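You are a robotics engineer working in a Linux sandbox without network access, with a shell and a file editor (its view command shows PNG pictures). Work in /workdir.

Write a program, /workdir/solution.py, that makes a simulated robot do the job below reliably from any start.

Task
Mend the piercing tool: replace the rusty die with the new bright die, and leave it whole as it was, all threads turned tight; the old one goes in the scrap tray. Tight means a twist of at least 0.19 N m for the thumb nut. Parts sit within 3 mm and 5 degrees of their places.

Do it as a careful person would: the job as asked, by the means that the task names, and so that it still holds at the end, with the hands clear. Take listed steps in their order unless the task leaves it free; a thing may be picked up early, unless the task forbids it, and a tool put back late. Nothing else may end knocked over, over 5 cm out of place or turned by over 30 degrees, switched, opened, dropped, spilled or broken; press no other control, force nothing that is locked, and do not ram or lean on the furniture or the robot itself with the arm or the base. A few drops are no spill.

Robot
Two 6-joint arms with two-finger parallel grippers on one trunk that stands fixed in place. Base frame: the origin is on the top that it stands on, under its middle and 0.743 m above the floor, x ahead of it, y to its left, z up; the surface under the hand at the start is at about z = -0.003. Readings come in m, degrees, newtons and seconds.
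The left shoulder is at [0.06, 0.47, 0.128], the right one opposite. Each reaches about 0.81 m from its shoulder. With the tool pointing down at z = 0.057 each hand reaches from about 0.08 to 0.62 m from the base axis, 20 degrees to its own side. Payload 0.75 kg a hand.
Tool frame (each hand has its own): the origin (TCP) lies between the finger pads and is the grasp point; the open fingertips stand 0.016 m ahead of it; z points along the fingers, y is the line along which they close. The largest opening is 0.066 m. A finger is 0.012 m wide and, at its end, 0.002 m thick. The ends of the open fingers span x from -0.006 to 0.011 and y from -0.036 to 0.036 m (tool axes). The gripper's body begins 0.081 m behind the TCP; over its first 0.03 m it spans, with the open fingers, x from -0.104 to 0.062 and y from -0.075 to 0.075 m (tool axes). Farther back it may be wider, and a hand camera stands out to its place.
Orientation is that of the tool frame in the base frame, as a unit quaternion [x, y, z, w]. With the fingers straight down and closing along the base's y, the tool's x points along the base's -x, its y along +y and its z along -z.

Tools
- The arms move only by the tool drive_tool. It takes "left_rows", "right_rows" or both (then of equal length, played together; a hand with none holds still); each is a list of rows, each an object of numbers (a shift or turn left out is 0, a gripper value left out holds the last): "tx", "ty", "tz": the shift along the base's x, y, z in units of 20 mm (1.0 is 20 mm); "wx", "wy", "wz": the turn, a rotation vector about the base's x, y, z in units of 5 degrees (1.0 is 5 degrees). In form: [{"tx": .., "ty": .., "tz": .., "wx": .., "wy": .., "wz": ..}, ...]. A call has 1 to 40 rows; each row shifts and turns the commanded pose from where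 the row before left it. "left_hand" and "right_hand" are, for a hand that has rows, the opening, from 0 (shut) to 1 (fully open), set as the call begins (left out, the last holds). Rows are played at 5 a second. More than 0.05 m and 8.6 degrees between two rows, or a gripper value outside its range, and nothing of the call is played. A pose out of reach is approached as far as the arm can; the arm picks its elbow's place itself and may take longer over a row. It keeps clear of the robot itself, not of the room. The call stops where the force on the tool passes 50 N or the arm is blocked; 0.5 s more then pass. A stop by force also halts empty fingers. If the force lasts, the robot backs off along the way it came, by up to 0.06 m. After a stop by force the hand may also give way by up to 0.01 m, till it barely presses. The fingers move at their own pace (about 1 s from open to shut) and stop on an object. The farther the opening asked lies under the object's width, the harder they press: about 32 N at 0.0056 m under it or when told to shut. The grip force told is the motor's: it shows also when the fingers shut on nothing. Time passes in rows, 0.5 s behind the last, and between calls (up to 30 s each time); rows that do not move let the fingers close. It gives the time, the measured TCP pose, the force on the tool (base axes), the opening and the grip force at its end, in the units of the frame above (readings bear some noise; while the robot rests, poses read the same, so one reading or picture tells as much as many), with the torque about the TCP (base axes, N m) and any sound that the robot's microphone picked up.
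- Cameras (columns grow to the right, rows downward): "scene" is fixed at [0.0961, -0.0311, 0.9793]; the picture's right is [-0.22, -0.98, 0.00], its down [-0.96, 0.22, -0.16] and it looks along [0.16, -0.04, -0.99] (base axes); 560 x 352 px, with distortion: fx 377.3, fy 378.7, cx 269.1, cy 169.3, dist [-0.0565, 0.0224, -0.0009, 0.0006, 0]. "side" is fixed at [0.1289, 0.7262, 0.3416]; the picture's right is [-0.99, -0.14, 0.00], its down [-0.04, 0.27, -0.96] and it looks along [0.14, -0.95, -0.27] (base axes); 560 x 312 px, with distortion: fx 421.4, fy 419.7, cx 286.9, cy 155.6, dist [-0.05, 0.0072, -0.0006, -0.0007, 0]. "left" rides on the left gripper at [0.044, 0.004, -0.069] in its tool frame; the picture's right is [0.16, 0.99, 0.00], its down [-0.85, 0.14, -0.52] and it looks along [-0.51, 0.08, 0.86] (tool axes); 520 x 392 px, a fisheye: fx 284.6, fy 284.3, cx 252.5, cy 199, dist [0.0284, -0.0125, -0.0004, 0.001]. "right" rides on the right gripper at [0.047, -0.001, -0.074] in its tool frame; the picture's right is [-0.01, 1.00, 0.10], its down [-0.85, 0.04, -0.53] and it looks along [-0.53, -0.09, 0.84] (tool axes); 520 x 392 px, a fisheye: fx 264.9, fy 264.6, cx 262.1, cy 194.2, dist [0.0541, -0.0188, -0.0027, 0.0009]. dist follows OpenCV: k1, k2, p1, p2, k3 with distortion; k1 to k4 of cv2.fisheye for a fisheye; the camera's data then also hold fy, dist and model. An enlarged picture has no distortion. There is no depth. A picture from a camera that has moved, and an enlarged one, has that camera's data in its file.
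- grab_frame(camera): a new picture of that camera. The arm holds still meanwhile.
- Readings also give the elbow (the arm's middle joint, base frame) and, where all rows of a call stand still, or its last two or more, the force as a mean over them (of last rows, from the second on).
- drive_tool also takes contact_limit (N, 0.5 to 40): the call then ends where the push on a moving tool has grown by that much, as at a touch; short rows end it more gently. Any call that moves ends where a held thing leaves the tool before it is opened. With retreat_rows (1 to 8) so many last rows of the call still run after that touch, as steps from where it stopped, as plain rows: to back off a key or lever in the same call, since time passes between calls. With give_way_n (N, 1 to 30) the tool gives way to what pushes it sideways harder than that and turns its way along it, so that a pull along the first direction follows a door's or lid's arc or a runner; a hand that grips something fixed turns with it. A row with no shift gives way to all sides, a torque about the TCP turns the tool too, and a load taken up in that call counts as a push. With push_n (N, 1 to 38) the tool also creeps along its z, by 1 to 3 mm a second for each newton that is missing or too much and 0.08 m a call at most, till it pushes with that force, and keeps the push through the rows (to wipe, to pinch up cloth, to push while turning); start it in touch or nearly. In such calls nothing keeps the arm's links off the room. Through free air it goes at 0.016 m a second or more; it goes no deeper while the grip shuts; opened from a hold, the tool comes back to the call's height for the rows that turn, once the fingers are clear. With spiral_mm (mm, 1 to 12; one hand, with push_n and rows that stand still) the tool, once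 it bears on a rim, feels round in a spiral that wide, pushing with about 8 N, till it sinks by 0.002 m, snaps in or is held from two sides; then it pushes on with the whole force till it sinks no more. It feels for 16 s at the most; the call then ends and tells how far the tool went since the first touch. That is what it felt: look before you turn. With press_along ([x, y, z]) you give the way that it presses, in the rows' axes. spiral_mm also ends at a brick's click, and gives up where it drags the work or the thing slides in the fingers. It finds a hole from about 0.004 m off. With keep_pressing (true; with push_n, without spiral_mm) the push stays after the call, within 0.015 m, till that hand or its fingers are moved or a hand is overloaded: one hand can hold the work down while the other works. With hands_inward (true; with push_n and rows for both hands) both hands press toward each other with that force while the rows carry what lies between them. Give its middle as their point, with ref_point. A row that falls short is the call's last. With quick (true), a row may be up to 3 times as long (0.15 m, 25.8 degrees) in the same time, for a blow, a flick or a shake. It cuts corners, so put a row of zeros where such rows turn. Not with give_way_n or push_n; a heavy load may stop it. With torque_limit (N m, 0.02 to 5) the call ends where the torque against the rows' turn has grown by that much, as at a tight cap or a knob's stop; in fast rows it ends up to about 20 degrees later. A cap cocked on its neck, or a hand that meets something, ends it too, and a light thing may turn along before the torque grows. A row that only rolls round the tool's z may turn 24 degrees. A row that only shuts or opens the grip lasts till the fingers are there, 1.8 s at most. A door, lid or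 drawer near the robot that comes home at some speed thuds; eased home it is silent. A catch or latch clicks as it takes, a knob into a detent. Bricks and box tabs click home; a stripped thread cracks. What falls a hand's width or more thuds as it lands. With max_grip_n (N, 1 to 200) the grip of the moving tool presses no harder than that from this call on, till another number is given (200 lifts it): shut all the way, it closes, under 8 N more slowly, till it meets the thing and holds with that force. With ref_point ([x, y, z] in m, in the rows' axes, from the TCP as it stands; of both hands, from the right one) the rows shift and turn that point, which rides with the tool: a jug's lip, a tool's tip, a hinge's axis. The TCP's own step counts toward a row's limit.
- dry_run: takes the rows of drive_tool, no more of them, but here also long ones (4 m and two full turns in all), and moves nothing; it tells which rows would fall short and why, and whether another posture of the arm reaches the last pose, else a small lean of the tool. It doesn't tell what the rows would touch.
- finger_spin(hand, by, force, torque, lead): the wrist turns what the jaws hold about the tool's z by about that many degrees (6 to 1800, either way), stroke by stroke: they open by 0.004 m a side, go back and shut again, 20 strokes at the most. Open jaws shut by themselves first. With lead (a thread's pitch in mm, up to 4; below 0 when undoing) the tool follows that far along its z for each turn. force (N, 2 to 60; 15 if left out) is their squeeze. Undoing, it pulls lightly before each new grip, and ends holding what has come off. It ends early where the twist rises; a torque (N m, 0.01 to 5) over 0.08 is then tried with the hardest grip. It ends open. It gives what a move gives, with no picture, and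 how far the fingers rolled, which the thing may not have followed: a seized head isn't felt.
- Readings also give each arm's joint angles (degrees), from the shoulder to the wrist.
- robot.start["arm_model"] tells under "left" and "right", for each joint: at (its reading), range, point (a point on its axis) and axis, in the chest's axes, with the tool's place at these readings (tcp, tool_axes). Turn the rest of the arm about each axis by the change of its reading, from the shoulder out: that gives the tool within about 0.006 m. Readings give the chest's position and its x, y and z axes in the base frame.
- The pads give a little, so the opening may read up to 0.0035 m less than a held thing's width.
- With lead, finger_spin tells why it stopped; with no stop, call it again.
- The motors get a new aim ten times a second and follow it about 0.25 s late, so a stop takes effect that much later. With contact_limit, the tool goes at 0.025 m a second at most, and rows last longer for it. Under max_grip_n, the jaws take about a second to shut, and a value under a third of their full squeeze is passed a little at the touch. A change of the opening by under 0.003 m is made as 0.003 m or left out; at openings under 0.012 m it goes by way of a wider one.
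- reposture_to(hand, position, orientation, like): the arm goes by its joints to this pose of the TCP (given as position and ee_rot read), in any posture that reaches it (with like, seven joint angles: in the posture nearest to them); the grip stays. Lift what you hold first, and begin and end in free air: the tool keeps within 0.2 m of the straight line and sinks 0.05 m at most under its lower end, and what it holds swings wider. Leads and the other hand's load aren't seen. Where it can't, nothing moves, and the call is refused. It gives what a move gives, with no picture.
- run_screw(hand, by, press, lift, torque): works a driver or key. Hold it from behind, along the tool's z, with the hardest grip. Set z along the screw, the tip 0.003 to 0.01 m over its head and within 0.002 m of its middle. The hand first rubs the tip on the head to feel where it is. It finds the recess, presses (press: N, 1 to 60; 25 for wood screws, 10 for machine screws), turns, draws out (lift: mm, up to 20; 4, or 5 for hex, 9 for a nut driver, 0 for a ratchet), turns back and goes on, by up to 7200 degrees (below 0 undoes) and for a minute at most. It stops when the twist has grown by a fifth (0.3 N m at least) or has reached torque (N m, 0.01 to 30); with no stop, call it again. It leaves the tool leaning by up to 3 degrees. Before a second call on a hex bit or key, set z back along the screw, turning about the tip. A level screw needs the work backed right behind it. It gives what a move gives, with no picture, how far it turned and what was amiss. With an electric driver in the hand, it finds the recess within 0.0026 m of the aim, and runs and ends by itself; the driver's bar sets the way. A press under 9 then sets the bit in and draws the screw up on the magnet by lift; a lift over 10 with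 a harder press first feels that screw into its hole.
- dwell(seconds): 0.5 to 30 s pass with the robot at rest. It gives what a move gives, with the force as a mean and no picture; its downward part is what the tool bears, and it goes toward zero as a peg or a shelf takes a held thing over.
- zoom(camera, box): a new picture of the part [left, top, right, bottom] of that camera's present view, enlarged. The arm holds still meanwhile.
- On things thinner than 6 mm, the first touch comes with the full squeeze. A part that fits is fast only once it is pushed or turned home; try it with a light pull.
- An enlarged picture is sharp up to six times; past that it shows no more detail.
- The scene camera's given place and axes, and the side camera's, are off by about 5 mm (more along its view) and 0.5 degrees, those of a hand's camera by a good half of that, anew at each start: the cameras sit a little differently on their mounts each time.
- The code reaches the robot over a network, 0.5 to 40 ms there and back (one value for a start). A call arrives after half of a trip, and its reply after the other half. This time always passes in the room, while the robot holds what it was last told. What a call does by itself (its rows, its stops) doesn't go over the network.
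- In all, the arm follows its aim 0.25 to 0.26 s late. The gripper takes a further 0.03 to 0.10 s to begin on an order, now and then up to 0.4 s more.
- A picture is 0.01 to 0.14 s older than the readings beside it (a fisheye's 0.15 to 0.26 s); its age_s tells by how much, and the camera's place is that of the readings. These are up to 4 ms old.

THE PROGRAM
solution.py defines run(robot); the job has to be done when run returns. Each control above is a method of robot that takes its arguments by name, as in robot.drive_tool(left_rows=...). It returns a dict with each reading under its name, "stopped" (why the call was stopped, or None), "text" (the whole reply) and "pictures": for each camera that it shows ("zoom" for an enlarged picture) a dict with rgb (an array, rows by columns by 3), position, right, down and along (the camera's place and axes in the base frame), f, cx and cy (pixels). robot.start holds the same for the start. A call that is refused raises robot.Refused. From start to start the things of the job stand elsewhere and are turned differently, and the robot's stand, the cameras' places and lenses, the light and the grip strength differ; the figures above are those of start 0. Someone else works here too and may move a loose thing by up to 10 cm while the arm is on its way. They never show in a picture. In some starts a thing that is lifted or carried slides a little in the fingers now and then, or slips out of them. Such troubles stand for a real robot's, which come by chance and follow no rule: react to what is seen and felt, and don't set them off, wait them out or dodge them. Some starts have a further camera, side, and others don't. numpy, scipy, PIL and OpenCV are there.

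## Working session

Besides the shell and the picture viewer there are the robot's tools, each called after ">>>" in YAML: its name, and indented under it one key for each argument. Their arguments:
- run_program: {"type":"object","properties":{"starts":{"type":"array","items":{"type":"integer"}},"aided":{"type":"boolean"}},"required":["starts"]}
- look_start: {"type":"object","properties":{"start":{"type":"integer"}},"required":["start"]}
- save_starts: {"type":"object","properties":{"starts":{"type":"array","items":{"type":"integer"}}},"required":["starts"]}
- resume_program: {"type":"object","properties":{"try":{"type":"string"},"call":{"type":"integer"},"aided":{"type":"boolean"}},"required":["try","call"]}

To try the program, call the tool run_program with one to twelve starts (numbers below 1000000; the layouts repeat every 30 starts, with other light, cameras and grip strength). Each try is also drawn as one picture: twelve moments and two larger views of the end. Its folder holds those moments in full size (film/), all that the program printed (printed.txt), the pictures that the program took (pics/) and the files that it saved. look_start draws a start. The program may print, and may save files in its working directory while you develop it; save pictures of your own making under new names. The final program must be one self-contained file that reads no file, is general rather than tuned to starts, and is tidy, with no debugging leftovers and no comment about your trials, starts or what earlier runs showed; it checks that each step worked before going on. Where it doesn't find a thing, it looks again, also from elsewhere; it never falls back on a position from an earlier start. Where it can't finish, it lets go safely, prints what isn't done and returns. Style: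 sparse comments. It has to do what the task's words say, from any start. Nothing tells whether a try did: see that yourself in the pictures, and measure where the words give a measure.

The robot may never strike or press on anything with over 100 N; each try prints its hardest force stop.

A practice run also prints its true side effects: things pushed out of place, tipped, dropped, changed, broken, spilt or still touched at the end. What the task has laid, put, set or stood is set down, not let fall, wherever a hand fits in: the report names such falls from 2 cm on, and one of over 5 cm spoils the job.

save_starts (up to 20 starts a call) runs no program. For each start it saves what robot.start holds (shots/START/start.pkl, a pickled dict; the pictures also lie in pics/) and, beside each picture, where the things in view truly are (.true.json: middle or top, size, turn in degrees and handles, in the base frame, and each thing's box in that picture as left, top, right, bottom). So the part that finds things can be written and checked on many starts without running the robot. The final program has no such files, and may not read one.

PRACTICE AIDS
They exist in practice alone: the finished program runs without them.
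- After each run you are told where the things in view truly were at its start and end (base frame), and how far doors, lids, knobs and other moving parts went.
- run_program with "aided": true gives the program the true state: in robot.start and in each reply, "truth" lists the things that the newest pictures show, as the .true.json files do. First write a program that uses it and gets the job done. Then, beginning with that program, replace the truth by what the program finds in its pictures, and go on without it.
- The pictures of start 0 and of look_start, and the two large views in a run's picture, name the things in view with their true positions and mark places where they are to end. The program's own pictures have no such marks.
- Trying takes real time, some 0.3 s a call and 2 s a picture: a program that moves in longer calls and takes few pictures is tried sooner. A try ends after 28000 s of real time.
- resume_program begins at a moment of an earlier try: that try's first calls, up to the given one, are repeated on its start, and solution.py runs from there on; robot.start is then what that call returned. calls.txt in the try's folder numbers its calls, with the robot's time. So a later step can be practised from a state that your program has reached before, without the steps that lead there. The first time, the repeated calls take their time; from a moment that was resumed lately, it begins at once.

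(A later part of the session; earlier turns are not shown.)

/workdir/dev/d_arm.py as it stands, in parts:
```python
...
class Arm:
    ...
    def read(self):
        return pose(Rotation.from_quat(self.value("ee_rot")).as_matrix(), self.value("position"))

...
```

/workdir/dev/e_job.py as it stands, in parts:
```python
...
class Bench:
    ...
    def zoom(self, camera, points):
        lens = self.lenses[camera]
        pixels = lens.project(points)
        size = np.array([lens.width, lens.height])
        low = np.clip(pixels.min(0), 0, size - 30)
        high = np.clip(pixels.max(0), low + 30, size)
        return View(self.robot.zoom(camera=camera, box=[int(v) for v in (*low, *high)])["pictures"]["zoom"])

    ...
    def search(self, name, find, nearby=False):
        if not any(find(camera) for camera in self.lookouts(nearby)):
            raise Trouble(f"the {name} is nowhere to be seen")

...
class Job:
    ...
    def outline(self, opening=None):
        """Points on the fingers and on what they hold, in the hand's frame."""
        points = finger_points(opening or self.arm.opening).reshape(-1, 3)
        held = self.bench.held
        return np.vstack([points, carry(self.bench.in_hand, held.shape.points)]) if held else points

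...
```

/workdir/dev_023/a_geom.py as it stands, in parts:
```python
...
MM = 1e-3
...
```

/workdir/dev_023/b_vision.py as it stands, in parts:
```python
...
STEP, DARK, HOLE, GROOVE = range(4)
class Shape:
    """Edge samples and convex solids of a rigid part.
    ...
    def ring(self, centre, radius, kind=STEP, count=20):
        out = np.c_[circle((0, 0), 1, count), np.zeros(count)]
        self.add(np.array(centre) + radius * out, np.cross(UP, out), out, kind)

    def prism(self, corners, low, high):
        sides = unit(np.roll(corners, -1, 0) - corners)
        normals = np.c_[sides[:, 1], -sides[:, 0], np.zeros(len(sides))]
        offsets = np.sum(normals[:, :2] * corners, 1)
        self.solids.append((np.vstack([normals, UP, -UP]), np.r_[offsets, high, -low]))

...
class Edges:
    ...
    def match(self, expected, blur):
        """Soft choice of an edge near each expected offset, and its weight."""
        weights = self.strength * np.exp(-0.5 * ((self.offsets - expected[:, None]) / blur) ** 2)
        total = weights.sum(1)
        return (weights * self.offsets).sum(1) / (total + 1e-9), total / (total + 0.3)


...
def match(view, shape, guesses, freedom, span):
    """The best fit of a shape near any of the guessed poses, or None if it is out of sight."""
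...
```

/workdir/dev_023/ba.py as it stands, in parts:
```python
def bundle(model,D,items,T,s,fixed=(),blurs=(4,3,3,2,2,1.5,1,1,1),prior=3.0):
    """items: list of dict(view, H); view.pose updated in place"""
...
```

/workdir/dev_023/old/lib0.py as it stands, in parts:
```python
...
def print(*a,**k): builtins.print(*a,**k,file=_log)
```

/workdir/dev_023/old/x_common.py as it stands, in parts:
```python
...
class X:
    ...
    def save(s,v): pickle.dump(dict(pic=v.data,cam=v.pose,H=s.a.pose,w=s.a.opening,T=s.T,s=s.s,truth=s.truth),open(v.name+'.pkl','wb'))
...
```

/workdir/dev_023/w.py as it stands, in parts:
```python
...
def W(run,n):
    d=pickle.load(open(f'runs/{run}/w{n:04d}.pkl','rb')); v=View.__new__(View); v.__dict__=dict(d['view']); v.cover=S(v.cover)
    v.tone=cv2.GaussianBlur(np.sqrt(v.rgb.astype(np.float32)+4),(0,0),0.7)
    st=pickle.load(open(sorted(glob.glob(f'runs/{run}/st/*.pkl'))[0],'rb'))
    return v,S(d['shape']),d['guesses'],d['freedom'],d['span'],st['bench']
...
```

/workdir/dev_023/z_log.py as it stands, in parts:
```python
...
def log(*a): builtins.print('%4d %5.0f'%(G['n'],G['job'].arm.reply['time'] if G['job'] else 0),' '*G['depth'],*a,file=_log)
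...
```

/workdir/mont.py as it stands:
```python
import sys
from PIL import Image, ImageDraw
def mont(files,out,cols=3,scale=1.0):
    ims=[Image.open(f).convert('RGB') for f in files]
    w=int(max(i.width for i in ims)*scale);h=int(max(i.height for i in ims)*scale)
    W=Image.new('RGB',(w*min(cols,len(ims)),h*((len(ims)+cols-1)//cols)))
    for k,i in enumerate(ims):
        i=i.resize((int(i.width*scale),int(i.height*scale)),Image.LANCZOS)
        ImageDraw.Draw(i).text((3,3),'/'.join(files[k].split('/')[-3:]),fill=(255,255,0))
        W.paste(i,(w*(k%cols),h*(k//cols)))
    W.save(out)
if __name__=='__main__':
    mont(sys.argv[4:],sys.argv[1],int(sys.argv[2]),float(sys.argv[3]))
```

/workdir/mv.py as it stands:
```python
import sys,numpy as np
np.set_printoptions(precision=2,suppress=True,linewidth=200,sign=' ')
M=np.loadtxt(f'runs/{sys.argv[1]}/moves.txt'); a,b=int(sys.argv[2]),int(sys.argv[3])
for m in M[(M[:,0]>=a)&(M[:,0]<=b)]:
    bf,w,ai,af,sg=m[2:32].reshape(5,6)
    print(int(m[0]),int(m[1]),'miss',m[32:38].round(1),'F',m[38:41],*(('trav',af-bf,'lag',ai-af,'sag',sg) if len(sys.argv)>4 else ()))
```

```bash
cd /workdir && cat > rep2.py <<'E'
import sys,glob,re
for f in sorted(glob.glob(f'runs/{sys.argv[1]}*/log.txt')):
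    out=[]; last=None
    for l in open(f):
        n=l.split()[0]
        if int(n)<20: continue
        t=None
        if m:=re.search(r'let fall (\w+)',l): t='\n  DROP '+m[1]
        elif 'left the tool' in l and 'TROUBLE' in l: t='\n  SLIP'
        elif m:=re.search(r'TROUBLE in (\w+).* : (.*?) \| hand',l):
            if m[2]!='test': t='!'+m[1]+':'+re.sub(r'the |(left|right) thumb nut|stripper plate|(bright|rusty) die|\(stopped.*hand\): ','',m[2]).strip()[:46]
        elif m:=re.search(r'find .* True ([\d.]+).*\[(.*)\] yaw.*tilt (\d+)',l): t='F(%s)t%s'%(','.join('%.0f'%float(x) for x in m[2].split()),m[3])
        elif '> turn_up' in l: t='T'
        if t and t!=last: out.append(t+'@'+n if t[0]=='!' else t)
        if t: last=t
    print('==',f[5:-8],'\n'.join(x[:int(sys.argv[2])] for x in ' '.join(out).split('\n')))
E
python3 rep2.py 024 520
```

```text
== 024_start101 
  DROP left F(-18,40,39)t179 !settle:hand does not get to its place@114 !take:fingers do not get round@114 F(-23,44,40)t178 !settle:hand does not get to its place@141 !take:fingers do not get round@141 F(-21,43,45)t178 !settle:hand does not get to its place@202 !take:fingers do not get round@202 !take:is nowhere to be seen@241 F(-21,45,47)t178 !settle:hand does not get to its place@272 !take:fingers do not get round@272 F(-23,44,40)t178 !settle:hand does not get to its place@300 !take:fingers do not get round@300 F
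== 024_start102 
  DROP left F(49,79,6)t46 T F(172,-74,1)t0 
  DROP right F(-1,147,15)t179 T F(169,-64,13)t89 !take:is not where it was@333 F(150,-73,13)t90 T F(169,-77,1)t0 
  DROP stripper F(-69,-99,-0)t0 
  DROP rusty F(-5,1,42)t179 
  DROP bright F(108,-174,26)t90 T F(92,-111,-0)t1
== 024_start104 
  DROP left F(-23,87,0)t0 
  DROP right F(-4,144,12)t89 T F(84,-115,6)t47 T F(87,-110,-1)t3 
  DROP stripper F(-34,-147,9)t179 T F(92,-125,10)t175 T F(92,-160,8)t176 T F(129,-108,8)t175 T F(130,-108,8)t174 T F(129,-109,8)t176 T F(94,-154,9)t177 T F(103,-114,9)t177 T F(93,-161,8)t176 T F(99,-71,6)t174 T F(127,-86,-6)t11 
  DROP rusty F(52,-153,20)t179 !take:does not keep its place@829 F(50,-156,18)t179 !take:does not keep its place@850 F(180,-2,24)t159 !settle:hand does not get to its place@875 !take:fingers missed@877 F(175,-11,19)t95 !take:is not where it was@900 F(54,-151,1)t0 
  DROP bright F(131,-30,19)t176 T F(77,-113,25)t90 T F(86,-112,15)t176 T F(92,-112,24)t88 T F(86,-115,16)t176 T F(-5,102,18)t96 !take:is not where it was@1212 F(-36,44,40)t169 !take:is not where it was@1235 F(-0,47,46)t137 !take:does not keep its place@1263 F(77,-111,30)t88 !settle:hand does not get to its place@1299 !take:fingers do not get round@1299 F(94,-100,28)t89 !settle:hand does not get to its place@1320 F(94,-96,26)t90 !settle:hand does not get to its place@1342 F(7,-38,49)t66 !settle:hand does not get to 
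== 024_start107 
  DROP left F(-26,5,48)t2 
  DROP right F(39,34,39)t179 T F(66,-124,1)t1 
  DROP stripper F(-4,-131,11)t178 T F(119,-150,-2)t3 
  DROP rusty F(-18,-113,1)t0 
  DROP bright F(62,125,25)t88 !take:fingers missed@539 F(49,33,85)t128 !choose:hand cannot get at@554 F(68,121,19)t89 T F(94,-112,-7)t4
== 024_start108 
  DROP left F(25,11,24)t6 !take:is not where it was@103 !take:is nowhere to be seen@149 F(3,19,49)t176 !take:is not where it was@198 F(7,15,50)t177 T F(79,-118,12)t91 !take:is not where it was@293 F(79,-119,13)t90 T F(88,-115,-1)t0 
  DROP right F(35,98,17)t179 T F(72,-115,13)t90 T F(92,-115,-0)t0 
  DROP stripper F(21,-92,6)t172 T F(140,-104,-6)t4 
  DROP rusty F(-13,-112,1)t0 
  DROP bright F(112,108,23)t179 T F(102,-111,26)t90 T F(88,-118,0)t0
== 024_start109 
  DROP left F(51,123,5)t46 T F(170,-72,-1)t4 
  DROP right F(-7,113,-0)t0 
  DROP stripper F(-3,-117,9)t179 !choose:hand cannot get at@363 F(-3,-117,10)t179 !choose:hand cannot get at@383 F(242,244,6)t171 !take:does not keep its place@423 F(201,274,7)t170 !take:is not where it was@444 F(-3,-118,8)t178 !choose:hand cannot get at@493 F(-3,-118,8)t178 !choose:hand cannot get at@513 !take:is nowhere to be seen@554 F(-2,-115,-5)t4 !choose:hand cannot get at@580 F(-2,-115,-5)t4 !choose:hand cannot get at@606
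== 024_start110 
  DROP left F(-33,20,36)t89 !take:is not where it was@101 F(-33,19,36)t89 !take:is not where it was@115 F(105,312,12)t117 !take:is not where it was@133 F(71,328,8)t59 !take:is not where it was@155 !take:is nowhere to be seen@206 F(-32,16,43)t89 T F(170,-66,2)t0 
  DROP right F(44,31,36)t89 T F(191,49,12)t90 T F(167,-66,-2)t4 
  DROP stripper F(-20,-70,3)t169 !settle:hand does not get to its place@551 !take:fingers do not get round@551 F(-21,-72,10)t179 T F(170,-75,-3)t5 
  DROP rusty F(-130,9,0)t0 
  DROP bright F(-2,168,19)t179 T F(178,-72,33)t86 !settle:a move ended early force on tool passed its li@817 !take:fingers do not get round@817 F(170,-67,12)t89 !settle:a move ended early force on tool passed its li@835 !take:fingers do not get round@835 F(162,-81,24)t95 !take:is not where it was@850 F(22,-26,43)t165 !take:is not where it was@866 F(18,-38,51)t89 !take:fingers missed@894 F(7,-1,47)t96 !settle:a move ended early (None)@919 !take:fingers do not get round@919 F(84,11,39)t89 !take:is not where it was@93
== 024_start90 
  DROP left F(-40,-0,54)t0 
  DROP right F(47,114,-1)t0 
  DROP stripper F(0,-149,8)t178 T F(78,-122,10)t177 !take:is not where it was@375 F(133,-152,8)t177 T F(45,-132,9)t175 T F(134,-94,8)t175 T F(45,-95,13)t90 T F(91,-115,8)t80 T F(87,-114,8)t80 T F(89,-115,8)t80 T F(85,-104,11)t100 T F(93,-112,8)t82 T F(89,-110,8)t79 T F(88,-110,7)t80 T F(88,-119,9)t80 T F(86,-104,10)t97 T F(94,-112,10)t83 T F(90,-116,12)t83 T F(88,-115,8)t80 T F(83,-105,11)t99 T F(156,-69,10)t97 T F(88,-114,9)t80 T F(88,-116,8)t79 T F(83,-104,11)t99 T F(94,-115,10)t84 T F(91,-116,9)t79 T !take:is no
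```

```bash
cd /workdir && grep -E "find (bright|rusty|stripper).* True" runs/024_start{104,90,102,108}/log.txt | awk '{print substr($1,11,8),$1~/:$/?$2:substr($1,index($1,":")+1),$NF}' | tr '\n' ';' | cut -c1-1500; python3 - <<'E'
import numpy as np,re
np.set_printoptions(precision=1,suppress=True,linewidth=200)
print()
for r in (101,104,110):
    M=np.loadtxt(f'runs/024_start{r}/moves.txt'); k=0
    for l in open(f'runs/024_start{r}/log.txt'):
        if 'TROUBLE in settle' in l and k<(2 if r==101 else 4):
            k+=1; n=int(l.split()[0]); print(r,n,l.split('|')[1].strip(),end=' ')
            for m in M[M[:,0]<=n][-2:-1]: print('q',m[20:26].round(),'miss',m[32:35],'F',m[38:41])
E
```

```text
tart104/ 7 1.7;tart104/ 361 179.0;tart104/ 397 175.8;tart104/ 433 176.6;tart104/ 469 175.8;tart104/ 506 174.9;tart104/ 549 176.2;tart104/ 586 177.2;tart104/ 628 177.4;tart104/ 668 176.7;tart104/ 708 174.5;tart104/ 751 11.5;tart104/ 817 179.5;tart104/ 838 179.1;tart104/ 862 159.0;tart104/ 888 95.8;tart104/ 909 0.5;tart104/ 987 176.2;tart104/ 1027 90.7;tart104/ 1069 176.1;tart104/ 1110 88.0;tart104/ 1162 176.3;tart104/ 1208 96.5;tart104/ 1225 169.8;tart104/ 1247 137.6;tart104/ 1283 88.7;tart104/ 1307 89.7;tart104/ 1329 90.0;tart104/ 1351 66.4;tart104/ 1383 162.7;tart90/l 7 2.2;tart90/l 328 178.9;tart90/l 367 177.6;tart90/l 384 177.3;tart90/l 416 175.1;tart90/l 448 175.6;tart90/l 483 90.1;tart90/l 520 80.0;tart90/l 560 80.2;tart90/l 597 80.3;tart90/l 646 100.0;tart90/l 686 82.8;tart90/l 723 79.8;tart90/l 761 80.1;tart90/l 797 80.4;tart90/l 832 97.0;tart90/l 871 83.3;tart90/l 907 83.9;tart90/l 947 80.5;tart90/l 987 99.9;tart90/l 1021 97.4;tart90/l 1065 80.0;tart90/l 1105 79.6;tart90/l 1151 99.5;tart90/l 1188 84.0;tart90/l 1225 79.9;tart102/ 7 1.9;tart102/ 457 0.8;tart102/ 531 179.7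;tart102/ 616 90.6;tart102/ 661 1.3;tart108/ 7 1.7;tart108/ 597 172.0;tart108/ 634 4.7;tart108/ 707 0.3;tart108/ 795 179.9;tart108/ 831 90.0;tart108/ 867 0.3;

101 114 hand [-22.2  33.7  44.4] yaw -96.4 tilt 144.6 w 0.039 q [ 81.  24. 101. -42.  56. -76.] miss [2.2 1.4 5.3] F [ 2.8  1.7 26. ]
101 141 hand [-21.4  33.   43.5] yaw -82.9 tilt 145.7 w 0.039 q [ 80.  20. 108. -45.  45. -84.] miss [1.5 2.  5.1] F [ 3.8  2.1 23.5]
104 875 hand [184.   -2.3  20.1] yaw 87.3 tilt 168.9 w 0.06 q [ 29.  -1. 139. -14.  35.  33.] miss [-2.3  0.1  1.1] F [-18.8  -4.7  19.7]
104 1299 hand [ 133.2 -107.5   82.8] yaw -0.6 tilt 140.4 w 0.041 q [ 14. -14. 160.  70.  48.  35.] miss [  1.3 -14.2  34. ] F [-3.2 -1.3  1.1]
104 1320 hand [  70.9 -104.3   74.6] yaw 3.7 tilt 126.6 w 0.0591 q [ 74.  21. 110. -20.  94. 158.] miss [  5.3 -10.   11.1] F [-0.2  3.  -0.6]
104 1342 hand [ 55.5 -92.1 106.3] yaw -169.4 tilt 157.5 w 0.0591 q [ 68.   7. 115. -14.  82. -34.] miss [10.  -1.9 26.5] F [-0.6 -3.1 -0.6]
110 551 hand [-24.8 -75.   18. ] yaw 173.8 tilt 160.7 w 0.0369 q [85. 28. 96.  3. 75.  1.] miss [-4.6  0.5  0.8] F [-13.3   4.6  18.5]
110 817 hand [ 158.3 -106.1   33.8] yaw -134.1 tilt 118.6 w 0.0577 q [105.   7. 128. -12.  79. -22.] miss [ 1.1 -1.8  1.5] F [0.7 1.3 1.7]
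110 835 hand [ 153.6 -102.3   33.6] yaw -129.1 tilt 118.6 w 0.0577 q [109.  13. 125. -16.  83. -15.] miss [-0.  -4.8 -1. ] F [ 2.2 -3.4  1.1]
110 919 hand [54.3 -3.5 88.8] yaw 8.7 tilt 163.4 w 0.058 q [ 68. -15. 137.  14.  37. 151.] miss [-2.1 -0.5 -3.1] F [0.5 2.7 1. ]
```

```bash
cd /workdir && z() { printf "runs/024_start%s/z/%04d.jpg " $1 $2; }; python3 mont.py m1.png 6 0.38 $(z 104 361; z 104 397; z 104 433; z 90 483; z 90 520; z 90 646; z 104 817; z 104 987; z 104 1027; z 104 1069; z 108 795; z 102 531; z 104 1208; z 104 1225; z 104 1283;  z 102 616) $(ls runs/024_start101/z/*.jpg | awk -F/ '$4+0>=100 && $4+0<114' | tail -2)
```

```text
(no output)
```

View /workdir/m1.png

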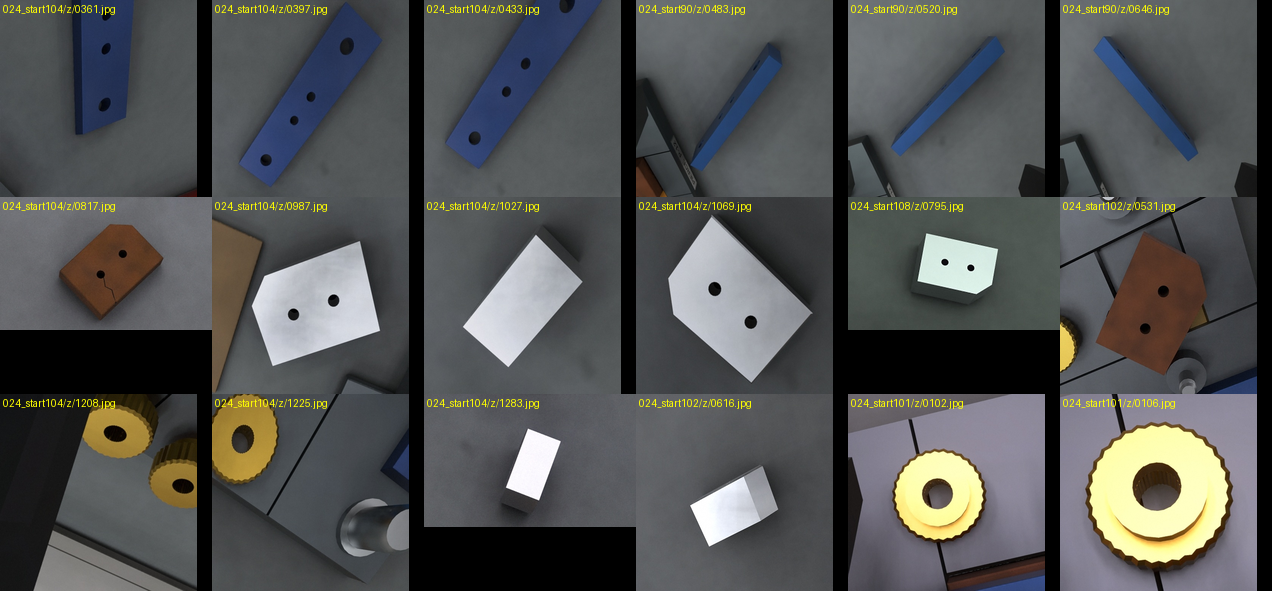

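```bash
cd /workdir && f() { awk -v a=$2 -v b=$3 '$1>=a && $1<=b' runs/024_start$1/log.txt | grep -E "find|sight|choose|locate|settle " | sed -E 's/ g[0-9]+ [0-9.]+s//; s/ sat [0-9.]+//; s/thumb |stripper //; s/ +/ /g' | cut -c1-130; echo; }; f 101 95 141;  python3 mv.py 024_start101 106 114; python3 mont.py m1.png 3 0.7 $(ls runs/024_start101/z/*.jpg | awk -F/ '$4+0>=99 && $4+0<102' | tail -1) runs/024_start101/film/0[34]*
```

```text
 97 106 find left nut True 0.88/503 h1.00 [-18.3 40.3 38.7] yaw -18.5 tilt 179.4
 98 106 choose left nut [-19.3 32.3 39.3] yaw -97.1 tilt 145.0 open 39
 101 121 locate 0.97/153 h1.00 [12.85 0.11 -0.19 -0.55 -0.85 -1.87]
 102 121 sight left nut True 0.90/415 h1.00 [-20.3 39.8 38.2] yaw -18.7 tilt 179.7
 104 123 settle 2 [-0.53 0.03 1.97 0.42 0.17 0.08]
 106 124 sight left nut True 0.88/440 h1.00 [-20.3 39.4 38.3] yaw -18.7 tilt 179.7
 114 130 !! TROUBLE in settle : the hand does not get to its place | hand [-22.2 33.7 44.4] yaw -96.4 tilt 144.6 w 0.039
 123 140 find left nut True 0.89/460 h1.00 [-22.9 44.3 40.2] yaw -19.1 tilt 178.8
 124 140 choose left nut [-22. 36.4 40.8] yaw -83.1 tilt 145.0 open 39
 127 155 locate 0.97/132 h1.00 [12.88 0.01 -1.34 -0.57 -0.35 -1.86]
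 128 155 sight left nut True 0.90/416 h1.00 [-20.3 39.8 38.5] yaw -18.7 tilt 179.6
 131 158 settle 3 [ 0.96 -0.19 -1.03 0.04 0.06 -0.15]
 133 159 sight left nut True 0.88/434 h1.00 [-20.1 39.1 37.6] yaw -18.8 tilt 179.7
 141 166 !! TROUBLE in settle : the hand does not get to its place | hand [-21.4 33. 43.5] yaw -82.9 tilt 145.7 w 0.039

107 1 miss [ 2.1  0.8  6.3  0.5 -0.4  0.1] F [-1.1  0.9  4.3]
108 1 miss [ 2.3  0.9  5.9  0.5 -0.5  0.1] F [ 0.5 -1.4  9.2]
109 1 miss [ 2.3  1.1  5.8  0.4 -0.5  0.2] F [  1.7   0.3  14.5]
110 1 miss [ 2.3  1.   5.8  0.4 -0.5  0.2] F [ 1.8 -1.2 15.2]
111 1 miss [ 2.3  1.2  5.4  0.4 -0.5  0.1] F [ 0.5 -2.7 18.1]
112 1 miss [ 2.3  1.3  5.4  0.4 -0.5  0.1] F [ 2.6 -0.3 20.5]
113 1 miss [ 2.2  1.4  5.3  0.4 -0.5  0.3] F [  2.8   1.7  26. ]
114 0 miss [ 0.  -0.2  0.3  0.1 -0.1  0.3] F [ 0.1  2.   0. ]
```

View /workdir/m1.png

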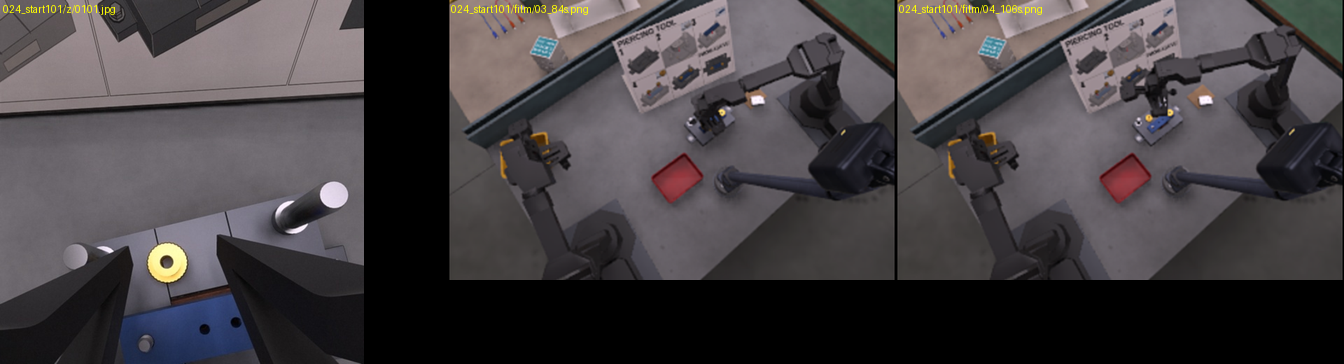

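```bash
cd /workdir && sed -n 112,115p runs/024_start101/calls.txt | cut -c1-100; cat > solution.py <<'E'
from PIL import Image
def run(robot):
    s=robot.start
    print({k:s[k] for k in s if k.startswith('right_')})
    r=robot.grab_frame(camera='right'); Image.fromarray(r['pictures']['right']['rgb']).save('a.png')
    r=robot.zoom(camera='scene',box=[180,80,400,260]); Image.fromarray(r['pictures']['zoom']['rgb']).save('b.png')
    try:
        r=robot.zoom(camera='side',box=[180,100,380,250]); Image.fromarray(r['pictures']['zoom']['rgb']).save('c.png')
    except Exception as e: print(e)
    raise SystemExit(1)
E
```

```text
112 128.7 s drive_tool
113 129.4 s drive_tool
114 130.3 s drive_tool
115 131.1 s drive_tool
```

>>> resume_program:
  try: "024_start101"
  call: 113
  aided: true

```text
start 101: the program crashed; ended at 130 s after 3 calls; force stops 0; side effects: pt stripper is still touched; picture: runs/025_start101/film.png
truly, at the start (base frame, m): bright die middle [0.196, -0.283, 0.009], turned 62.0 degrees; stripper plate middle [0.211, -0.077, 0.039], turned -84.0 degrees; thumb nut middle [0.206, -0.036, 0.054], turned -113.0 degrees; thumb nut middle [0.215, -0.118, 0.054], turned -59.0 degrees; rusty die middle [0.211, -0.077, 0.023], turned -84.0 degrees; scrap tray top [0.109, 0.144, 0.0], turned -86.0 degrees; die bench bin middle [0.463, 0.556, 0.026], turned -109.0 degrees; tool leaflet middle [0.474, -0.097, 0.13], turned -96.0 degrees
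truly, at the end (base frame, m): bright die middle [0.196, -0.283, 0.009], turned 62.0 degrees; stripper plate middle [0.211, -0.077, 0.039], turned -84.0 degrees; thumb nut middle [0.249, -0.052, 0.028], turned 100.0 degrees; thumb nut middle [0.215, -0.118, 0.054], turned -59.0 degrees; rusty die middle [0.211, -0.077, 0.023], turned -83.0 degrees; scrap tray top [0.109, 0.144, 0.0], turned -86.0 degrees; tool leaflet middle [0.474, -0.097, 0.13], turned -96.0 degrees; scrap tray middle [0.109, 0.144, 0.011], turned -86.0 degrees; die bench bin middle [0.463, 0.556, 0.026], turned -109.0 degrees
{'right_position': [0.2358, -0.0469, 0.0417], 'right_ee_rot': [0.955, 0.015, 0.297, -0.011], 'right_wrist_force': [2.3, 0.7, 24.9], 'right_torque': [-0.99, 0.28, -0.02], 'right_gripper_width': 0.039, 'right_gripper_force': 0.3, 'right_joint angles': [81.4, 23.9, 0.0, 101.0, -42.3, 55.6, -75.5], 'right_elbow': [0.0859, -0.296, 0.3783]}
```

```bash
cd /workdir && grep -E "find (bright|rusty|stripper).* True" runs/024_start{104,107,109,110,102,108}/log.txt runs/022_start107/log.txt | python3 -c "
import sys,re
for l in sys.stdin:
    m=re.search(r'(\d+)_start(\d+)/log.txt: *(\d+).*find (\w).*True (\S+) .*\[(.*)\].*tilt (\d+)',l)
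    if int(m[3])>20 and (m[4]!='s' or m[2]=='109'): print(m[2],m[3],m[4],m[5],','.join('%.0f'%float(x) for x in m[6].split()),'t'+m[7],end=' | ')
"; echo; f() { awk -v a=$2 -v b=$3 '$1>=a && $1<=b' runs/024_start$1/log.txt | grep -E "sight|choose" | sed -E 's/ g[0-9]+ [0-9.]+s//; s/ sat [0-9.]+//; s/thumb |stripper //; s/ +/ /g' | cut -c1-130; echo; }; f 110 800 850; f 104 818 829; f 110 90 115
```

```text
104 817 r 0.88/89 52,-153,20 t179 | 104 838 r 0.89/73 50,-156,18 t179 | 104 862 r 0.74/89 180,-2,24 t159 | 104 888 r 0.77/159 175,-11,19 t95 | 104 909 r 0.84/69 54,-151,1 t0 | 104 987 b 1.00/68 131,-30,19 t176 | 104 1027 b 0.90/111 77,-113,25 t90 | 104 1069 b 0.89/73 86,-112,15 t176 | 104 1110 b 0.89/81 92,-112,24 t88 | 104 1162 b 0.88/94 86,-115,16 t176 | 104 1208 b 0.67/72 -5,102,18 t96 | 104 1225 b 0.78/63 -36,44,40 t169 | 104 1247 b 0.77/84 -0,47,46 t137 | 104 1283 b 0.98/90 77,-111,30 t88 | 104 1307 b 0.95/98 94,-100,28 t89 | 104 1329 b 0.88/73 94,-96,26 t90 | 104 1351 b 0.68/164 7,-38,49 t66 | 104 1383 b 0.80/91 1,-42,41 t162 | 107 436 r 0.83/205 -18,-113,1 t0 | 107 509 b 0.81/89 62,125,25 t88 | 107 549 b 0.63/115 49,33,85 t128 | 107 563 b 0.71/156 68,121,19 t89 | 107 597 b 0.90/186 94,-112,-7 t4 | 109 351 s 0.98/166 -3,-117,9 t179 | 109 371 s 0.97/166 -3,-117,10 t179 | 109 411 s 0.81/204 242,244,6 t171 | 109 432 s 0.83/190 201,274,7 t170 | 109 481 s 0.95/109 -3,-118,8 t178 | 109 501 s 0.94/109 -3,-118,8 t178 | 109 564 s 0.95/262 -2,-115,-5 t4 | 109 590 s 0.95/262 -2,-115,-5 t4 | 110 675 r 0.87/182 -130,9,0 t0 | 110 760 b 0.93/84 -2,168,19 t179 | 110 800 b 0.85/66 178,-72,33 t86 | 110 826 b 0.82/82 170,-67,12 t89 | 110 846 b 0.64/83 162,-81,24 t95 | 110 861 b 0.71/114 22,-26,43 t165 | 110 875 b 0.85/78 18,-38,51 t89 | 110 903 b 0.81/83 7,-1,47 t96 | 110 928 b 0.81/63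 84,11,39 t89 | 110 943 b 0.77/82 107,6,33 t73 | 110 969 b 0.64/112 256,-152,14 t65 | 102 531 r 0.98/91 -5,1,42 t179 | 102 616 b 0.90/82 108,-174,26 t90 | 102 661 b 0.93/183 92,-111,-0 t1 | 108 707 r 0.95/130 -13,-112,1 t0 | 108 795 b 0.88/110 112,108,23 t179 | 108 831 b 0.67/122 102,-111,26 t90 | 108 867 b 0.90/188 88,-118,0 t0 | 107 752 r 0.86/196 -136,-13,1 t0 | 107 832 b 0.99/73 28,32,42 t175 | 107 851 b 0.89/73 8,38,43 t172 | 107 873 b 1.00/50 11,41,39 t179 | 107 891 b 0.80/152 -191,311,23 t72 | 107 899 b 0.88/96 -128,297,21 t136 | 107 915 b 0.83/158 -101,347,19 t95 | 107 923 b 0.76/58 131,282,23 t162 | 107 936 b 0.70/81 -86,298,20 t63 | 107 944 b 0.67/78 21,306,29 t111 | 
 801 1105 choose bright die [161.7 -86.7 41. ] yaw -136.9 tilt 144.9 open 58
 804 1113 sight bright die True 0.67/72 h1.00 [169.3 -70.5 19.2] yaw -136.6 tilt 90.0
 805 1113 choose bright die [153.7 -86. 26.6] yaw -136.2 tilt 144.8 open 60
 808 1122 sight bright die True 0.74/57 h1.00 [177.6 -76.9 12.9] yaw 43.4 tilt 93.8
 809 1122 choose bright die [161. -91.3 19.3] yaw -136.6 tilt 144.2 open 58
 812 1130 sight bright die True 0.74/47 h1.00 [176.8 -75.4 11.5] yaw 43.6 tilt 92.9
 816 1139 sight bright die True 0.65/49 h1.00 [174.6 -67.9 15.8] yaw 125.6 tilt 105.5
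 827 1155 choose bright die [154.3 -81.8 19.9] yaw -136.8 tilt 145.0 open 58
 830 1164 sight bright die True 0.77/60 h1.00 [174.4 -69.4 13.5] yaw 43.8 tilt 96.9
 834 1173 sight bright die True 0.65/91 h1.00 [175.8 -60.9 11.4] yaw 132.2 tilt 110.9
 847 1189 choose bright die [149. -67.4 32.6] yaw 133.4 tilt 159.9 open 58
 850 1206 sight bright die False 0.58/88 h1.00 [161.7 -81.2 24.3] yaw -46.6 tilt 95.3

 818 927 choose rusty die [ 51.6 -153.1 18.8] yaw -115.0 tilt 179.5 open 59
 821 938 sight rusty die True 0.82/66 h1.00 [ 49.9 -154.4 18.2] yaw -114.9 tilt 179.9
 822 938 choose rusty die [ 49.9 -154.4 17. ] yaw 65.1 tilt 179.9 open 47
 825 950 sight rusty die True 0.73/66 h1.00 [ 49.4 -154.5 18. ] yaw 65.0 tilt 179.6
 826 950 choose rusty die [ 49.4 -154.6 16.8] yaw -115.0 tilt 179.7 open 59
 829 961 sight rusty die True 0.82/66 h1.00 [ 49.7 -154.3 17.8] yaw -114.8 tilt 179.9

 97 112 choose left nut [-33.1 29.3 47.1] yaw 92.4 tilt 180.0 open 51
 101 125 sight left nut False 0.51/469 h0.31 [-32.7 19.9 36.4] yaw -87.6 tilt 89.7
 111 134 choose left nut [-33.1 28.7 47.1] yaw 92.3 tilt 180.0 open 51
 115 147 sight left nut False 0.46/464 h0.23 [-32.7 19.4 36.4] yaw -87.7 tilt 89.6
```

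```bash
cd /workdir && python3 mont.py m1.png 5 0.45 runs/024_start110/w0{101,804,808,812,816,834}.jpg runs/024_start108/w0{103,293}.jpg runs/024_start102/w0333.jpg runs/024_start104/w0825.jpg; cat > dev/t18.py <<'E'
exec(open('dev/w.py').read())
def die(D):
    s=Shape(); o=np.array([(-14.6, -16.7), (23.2, -16.7), (23.2, 16.7), (-23.2, 16.7), (-23.2, -8.1)])
    s.outline(o,0,pitch=1); s.prism(o,0,18)
    for x in (-D['hx'],D['hx']): s.ring((x,0,0),D['r'],HOLE,count=24)
    return s
for run,n in (('104',987),('104',1069),('102',531),('110',760)):
    v,s,g,fr,sp,b=W('024_start'+run,n); F=match(v,s,g[:59],fr,sp); it=[dict(view=v,H=F.pose)]
    print(bundle(die,dict(hx=8.34,r=2.25),it,F.pose,b['unit']/MM))
E
python3 dev/t18.py
```

```text
{'hx': np.float64(8.333857295582645), 'r': np.float64(2.1803506505920525)}
{'hx': np.float64(8.49965220732409), 'r': np.float64(2.218518240879866)}
{'hx': np.float64(8.338765054650983), 'r': np.float64(2.235622475866878)}
{'hx': np.float64(8.337487827880263), 'r': np.float64(2.1907104562032487)}
```

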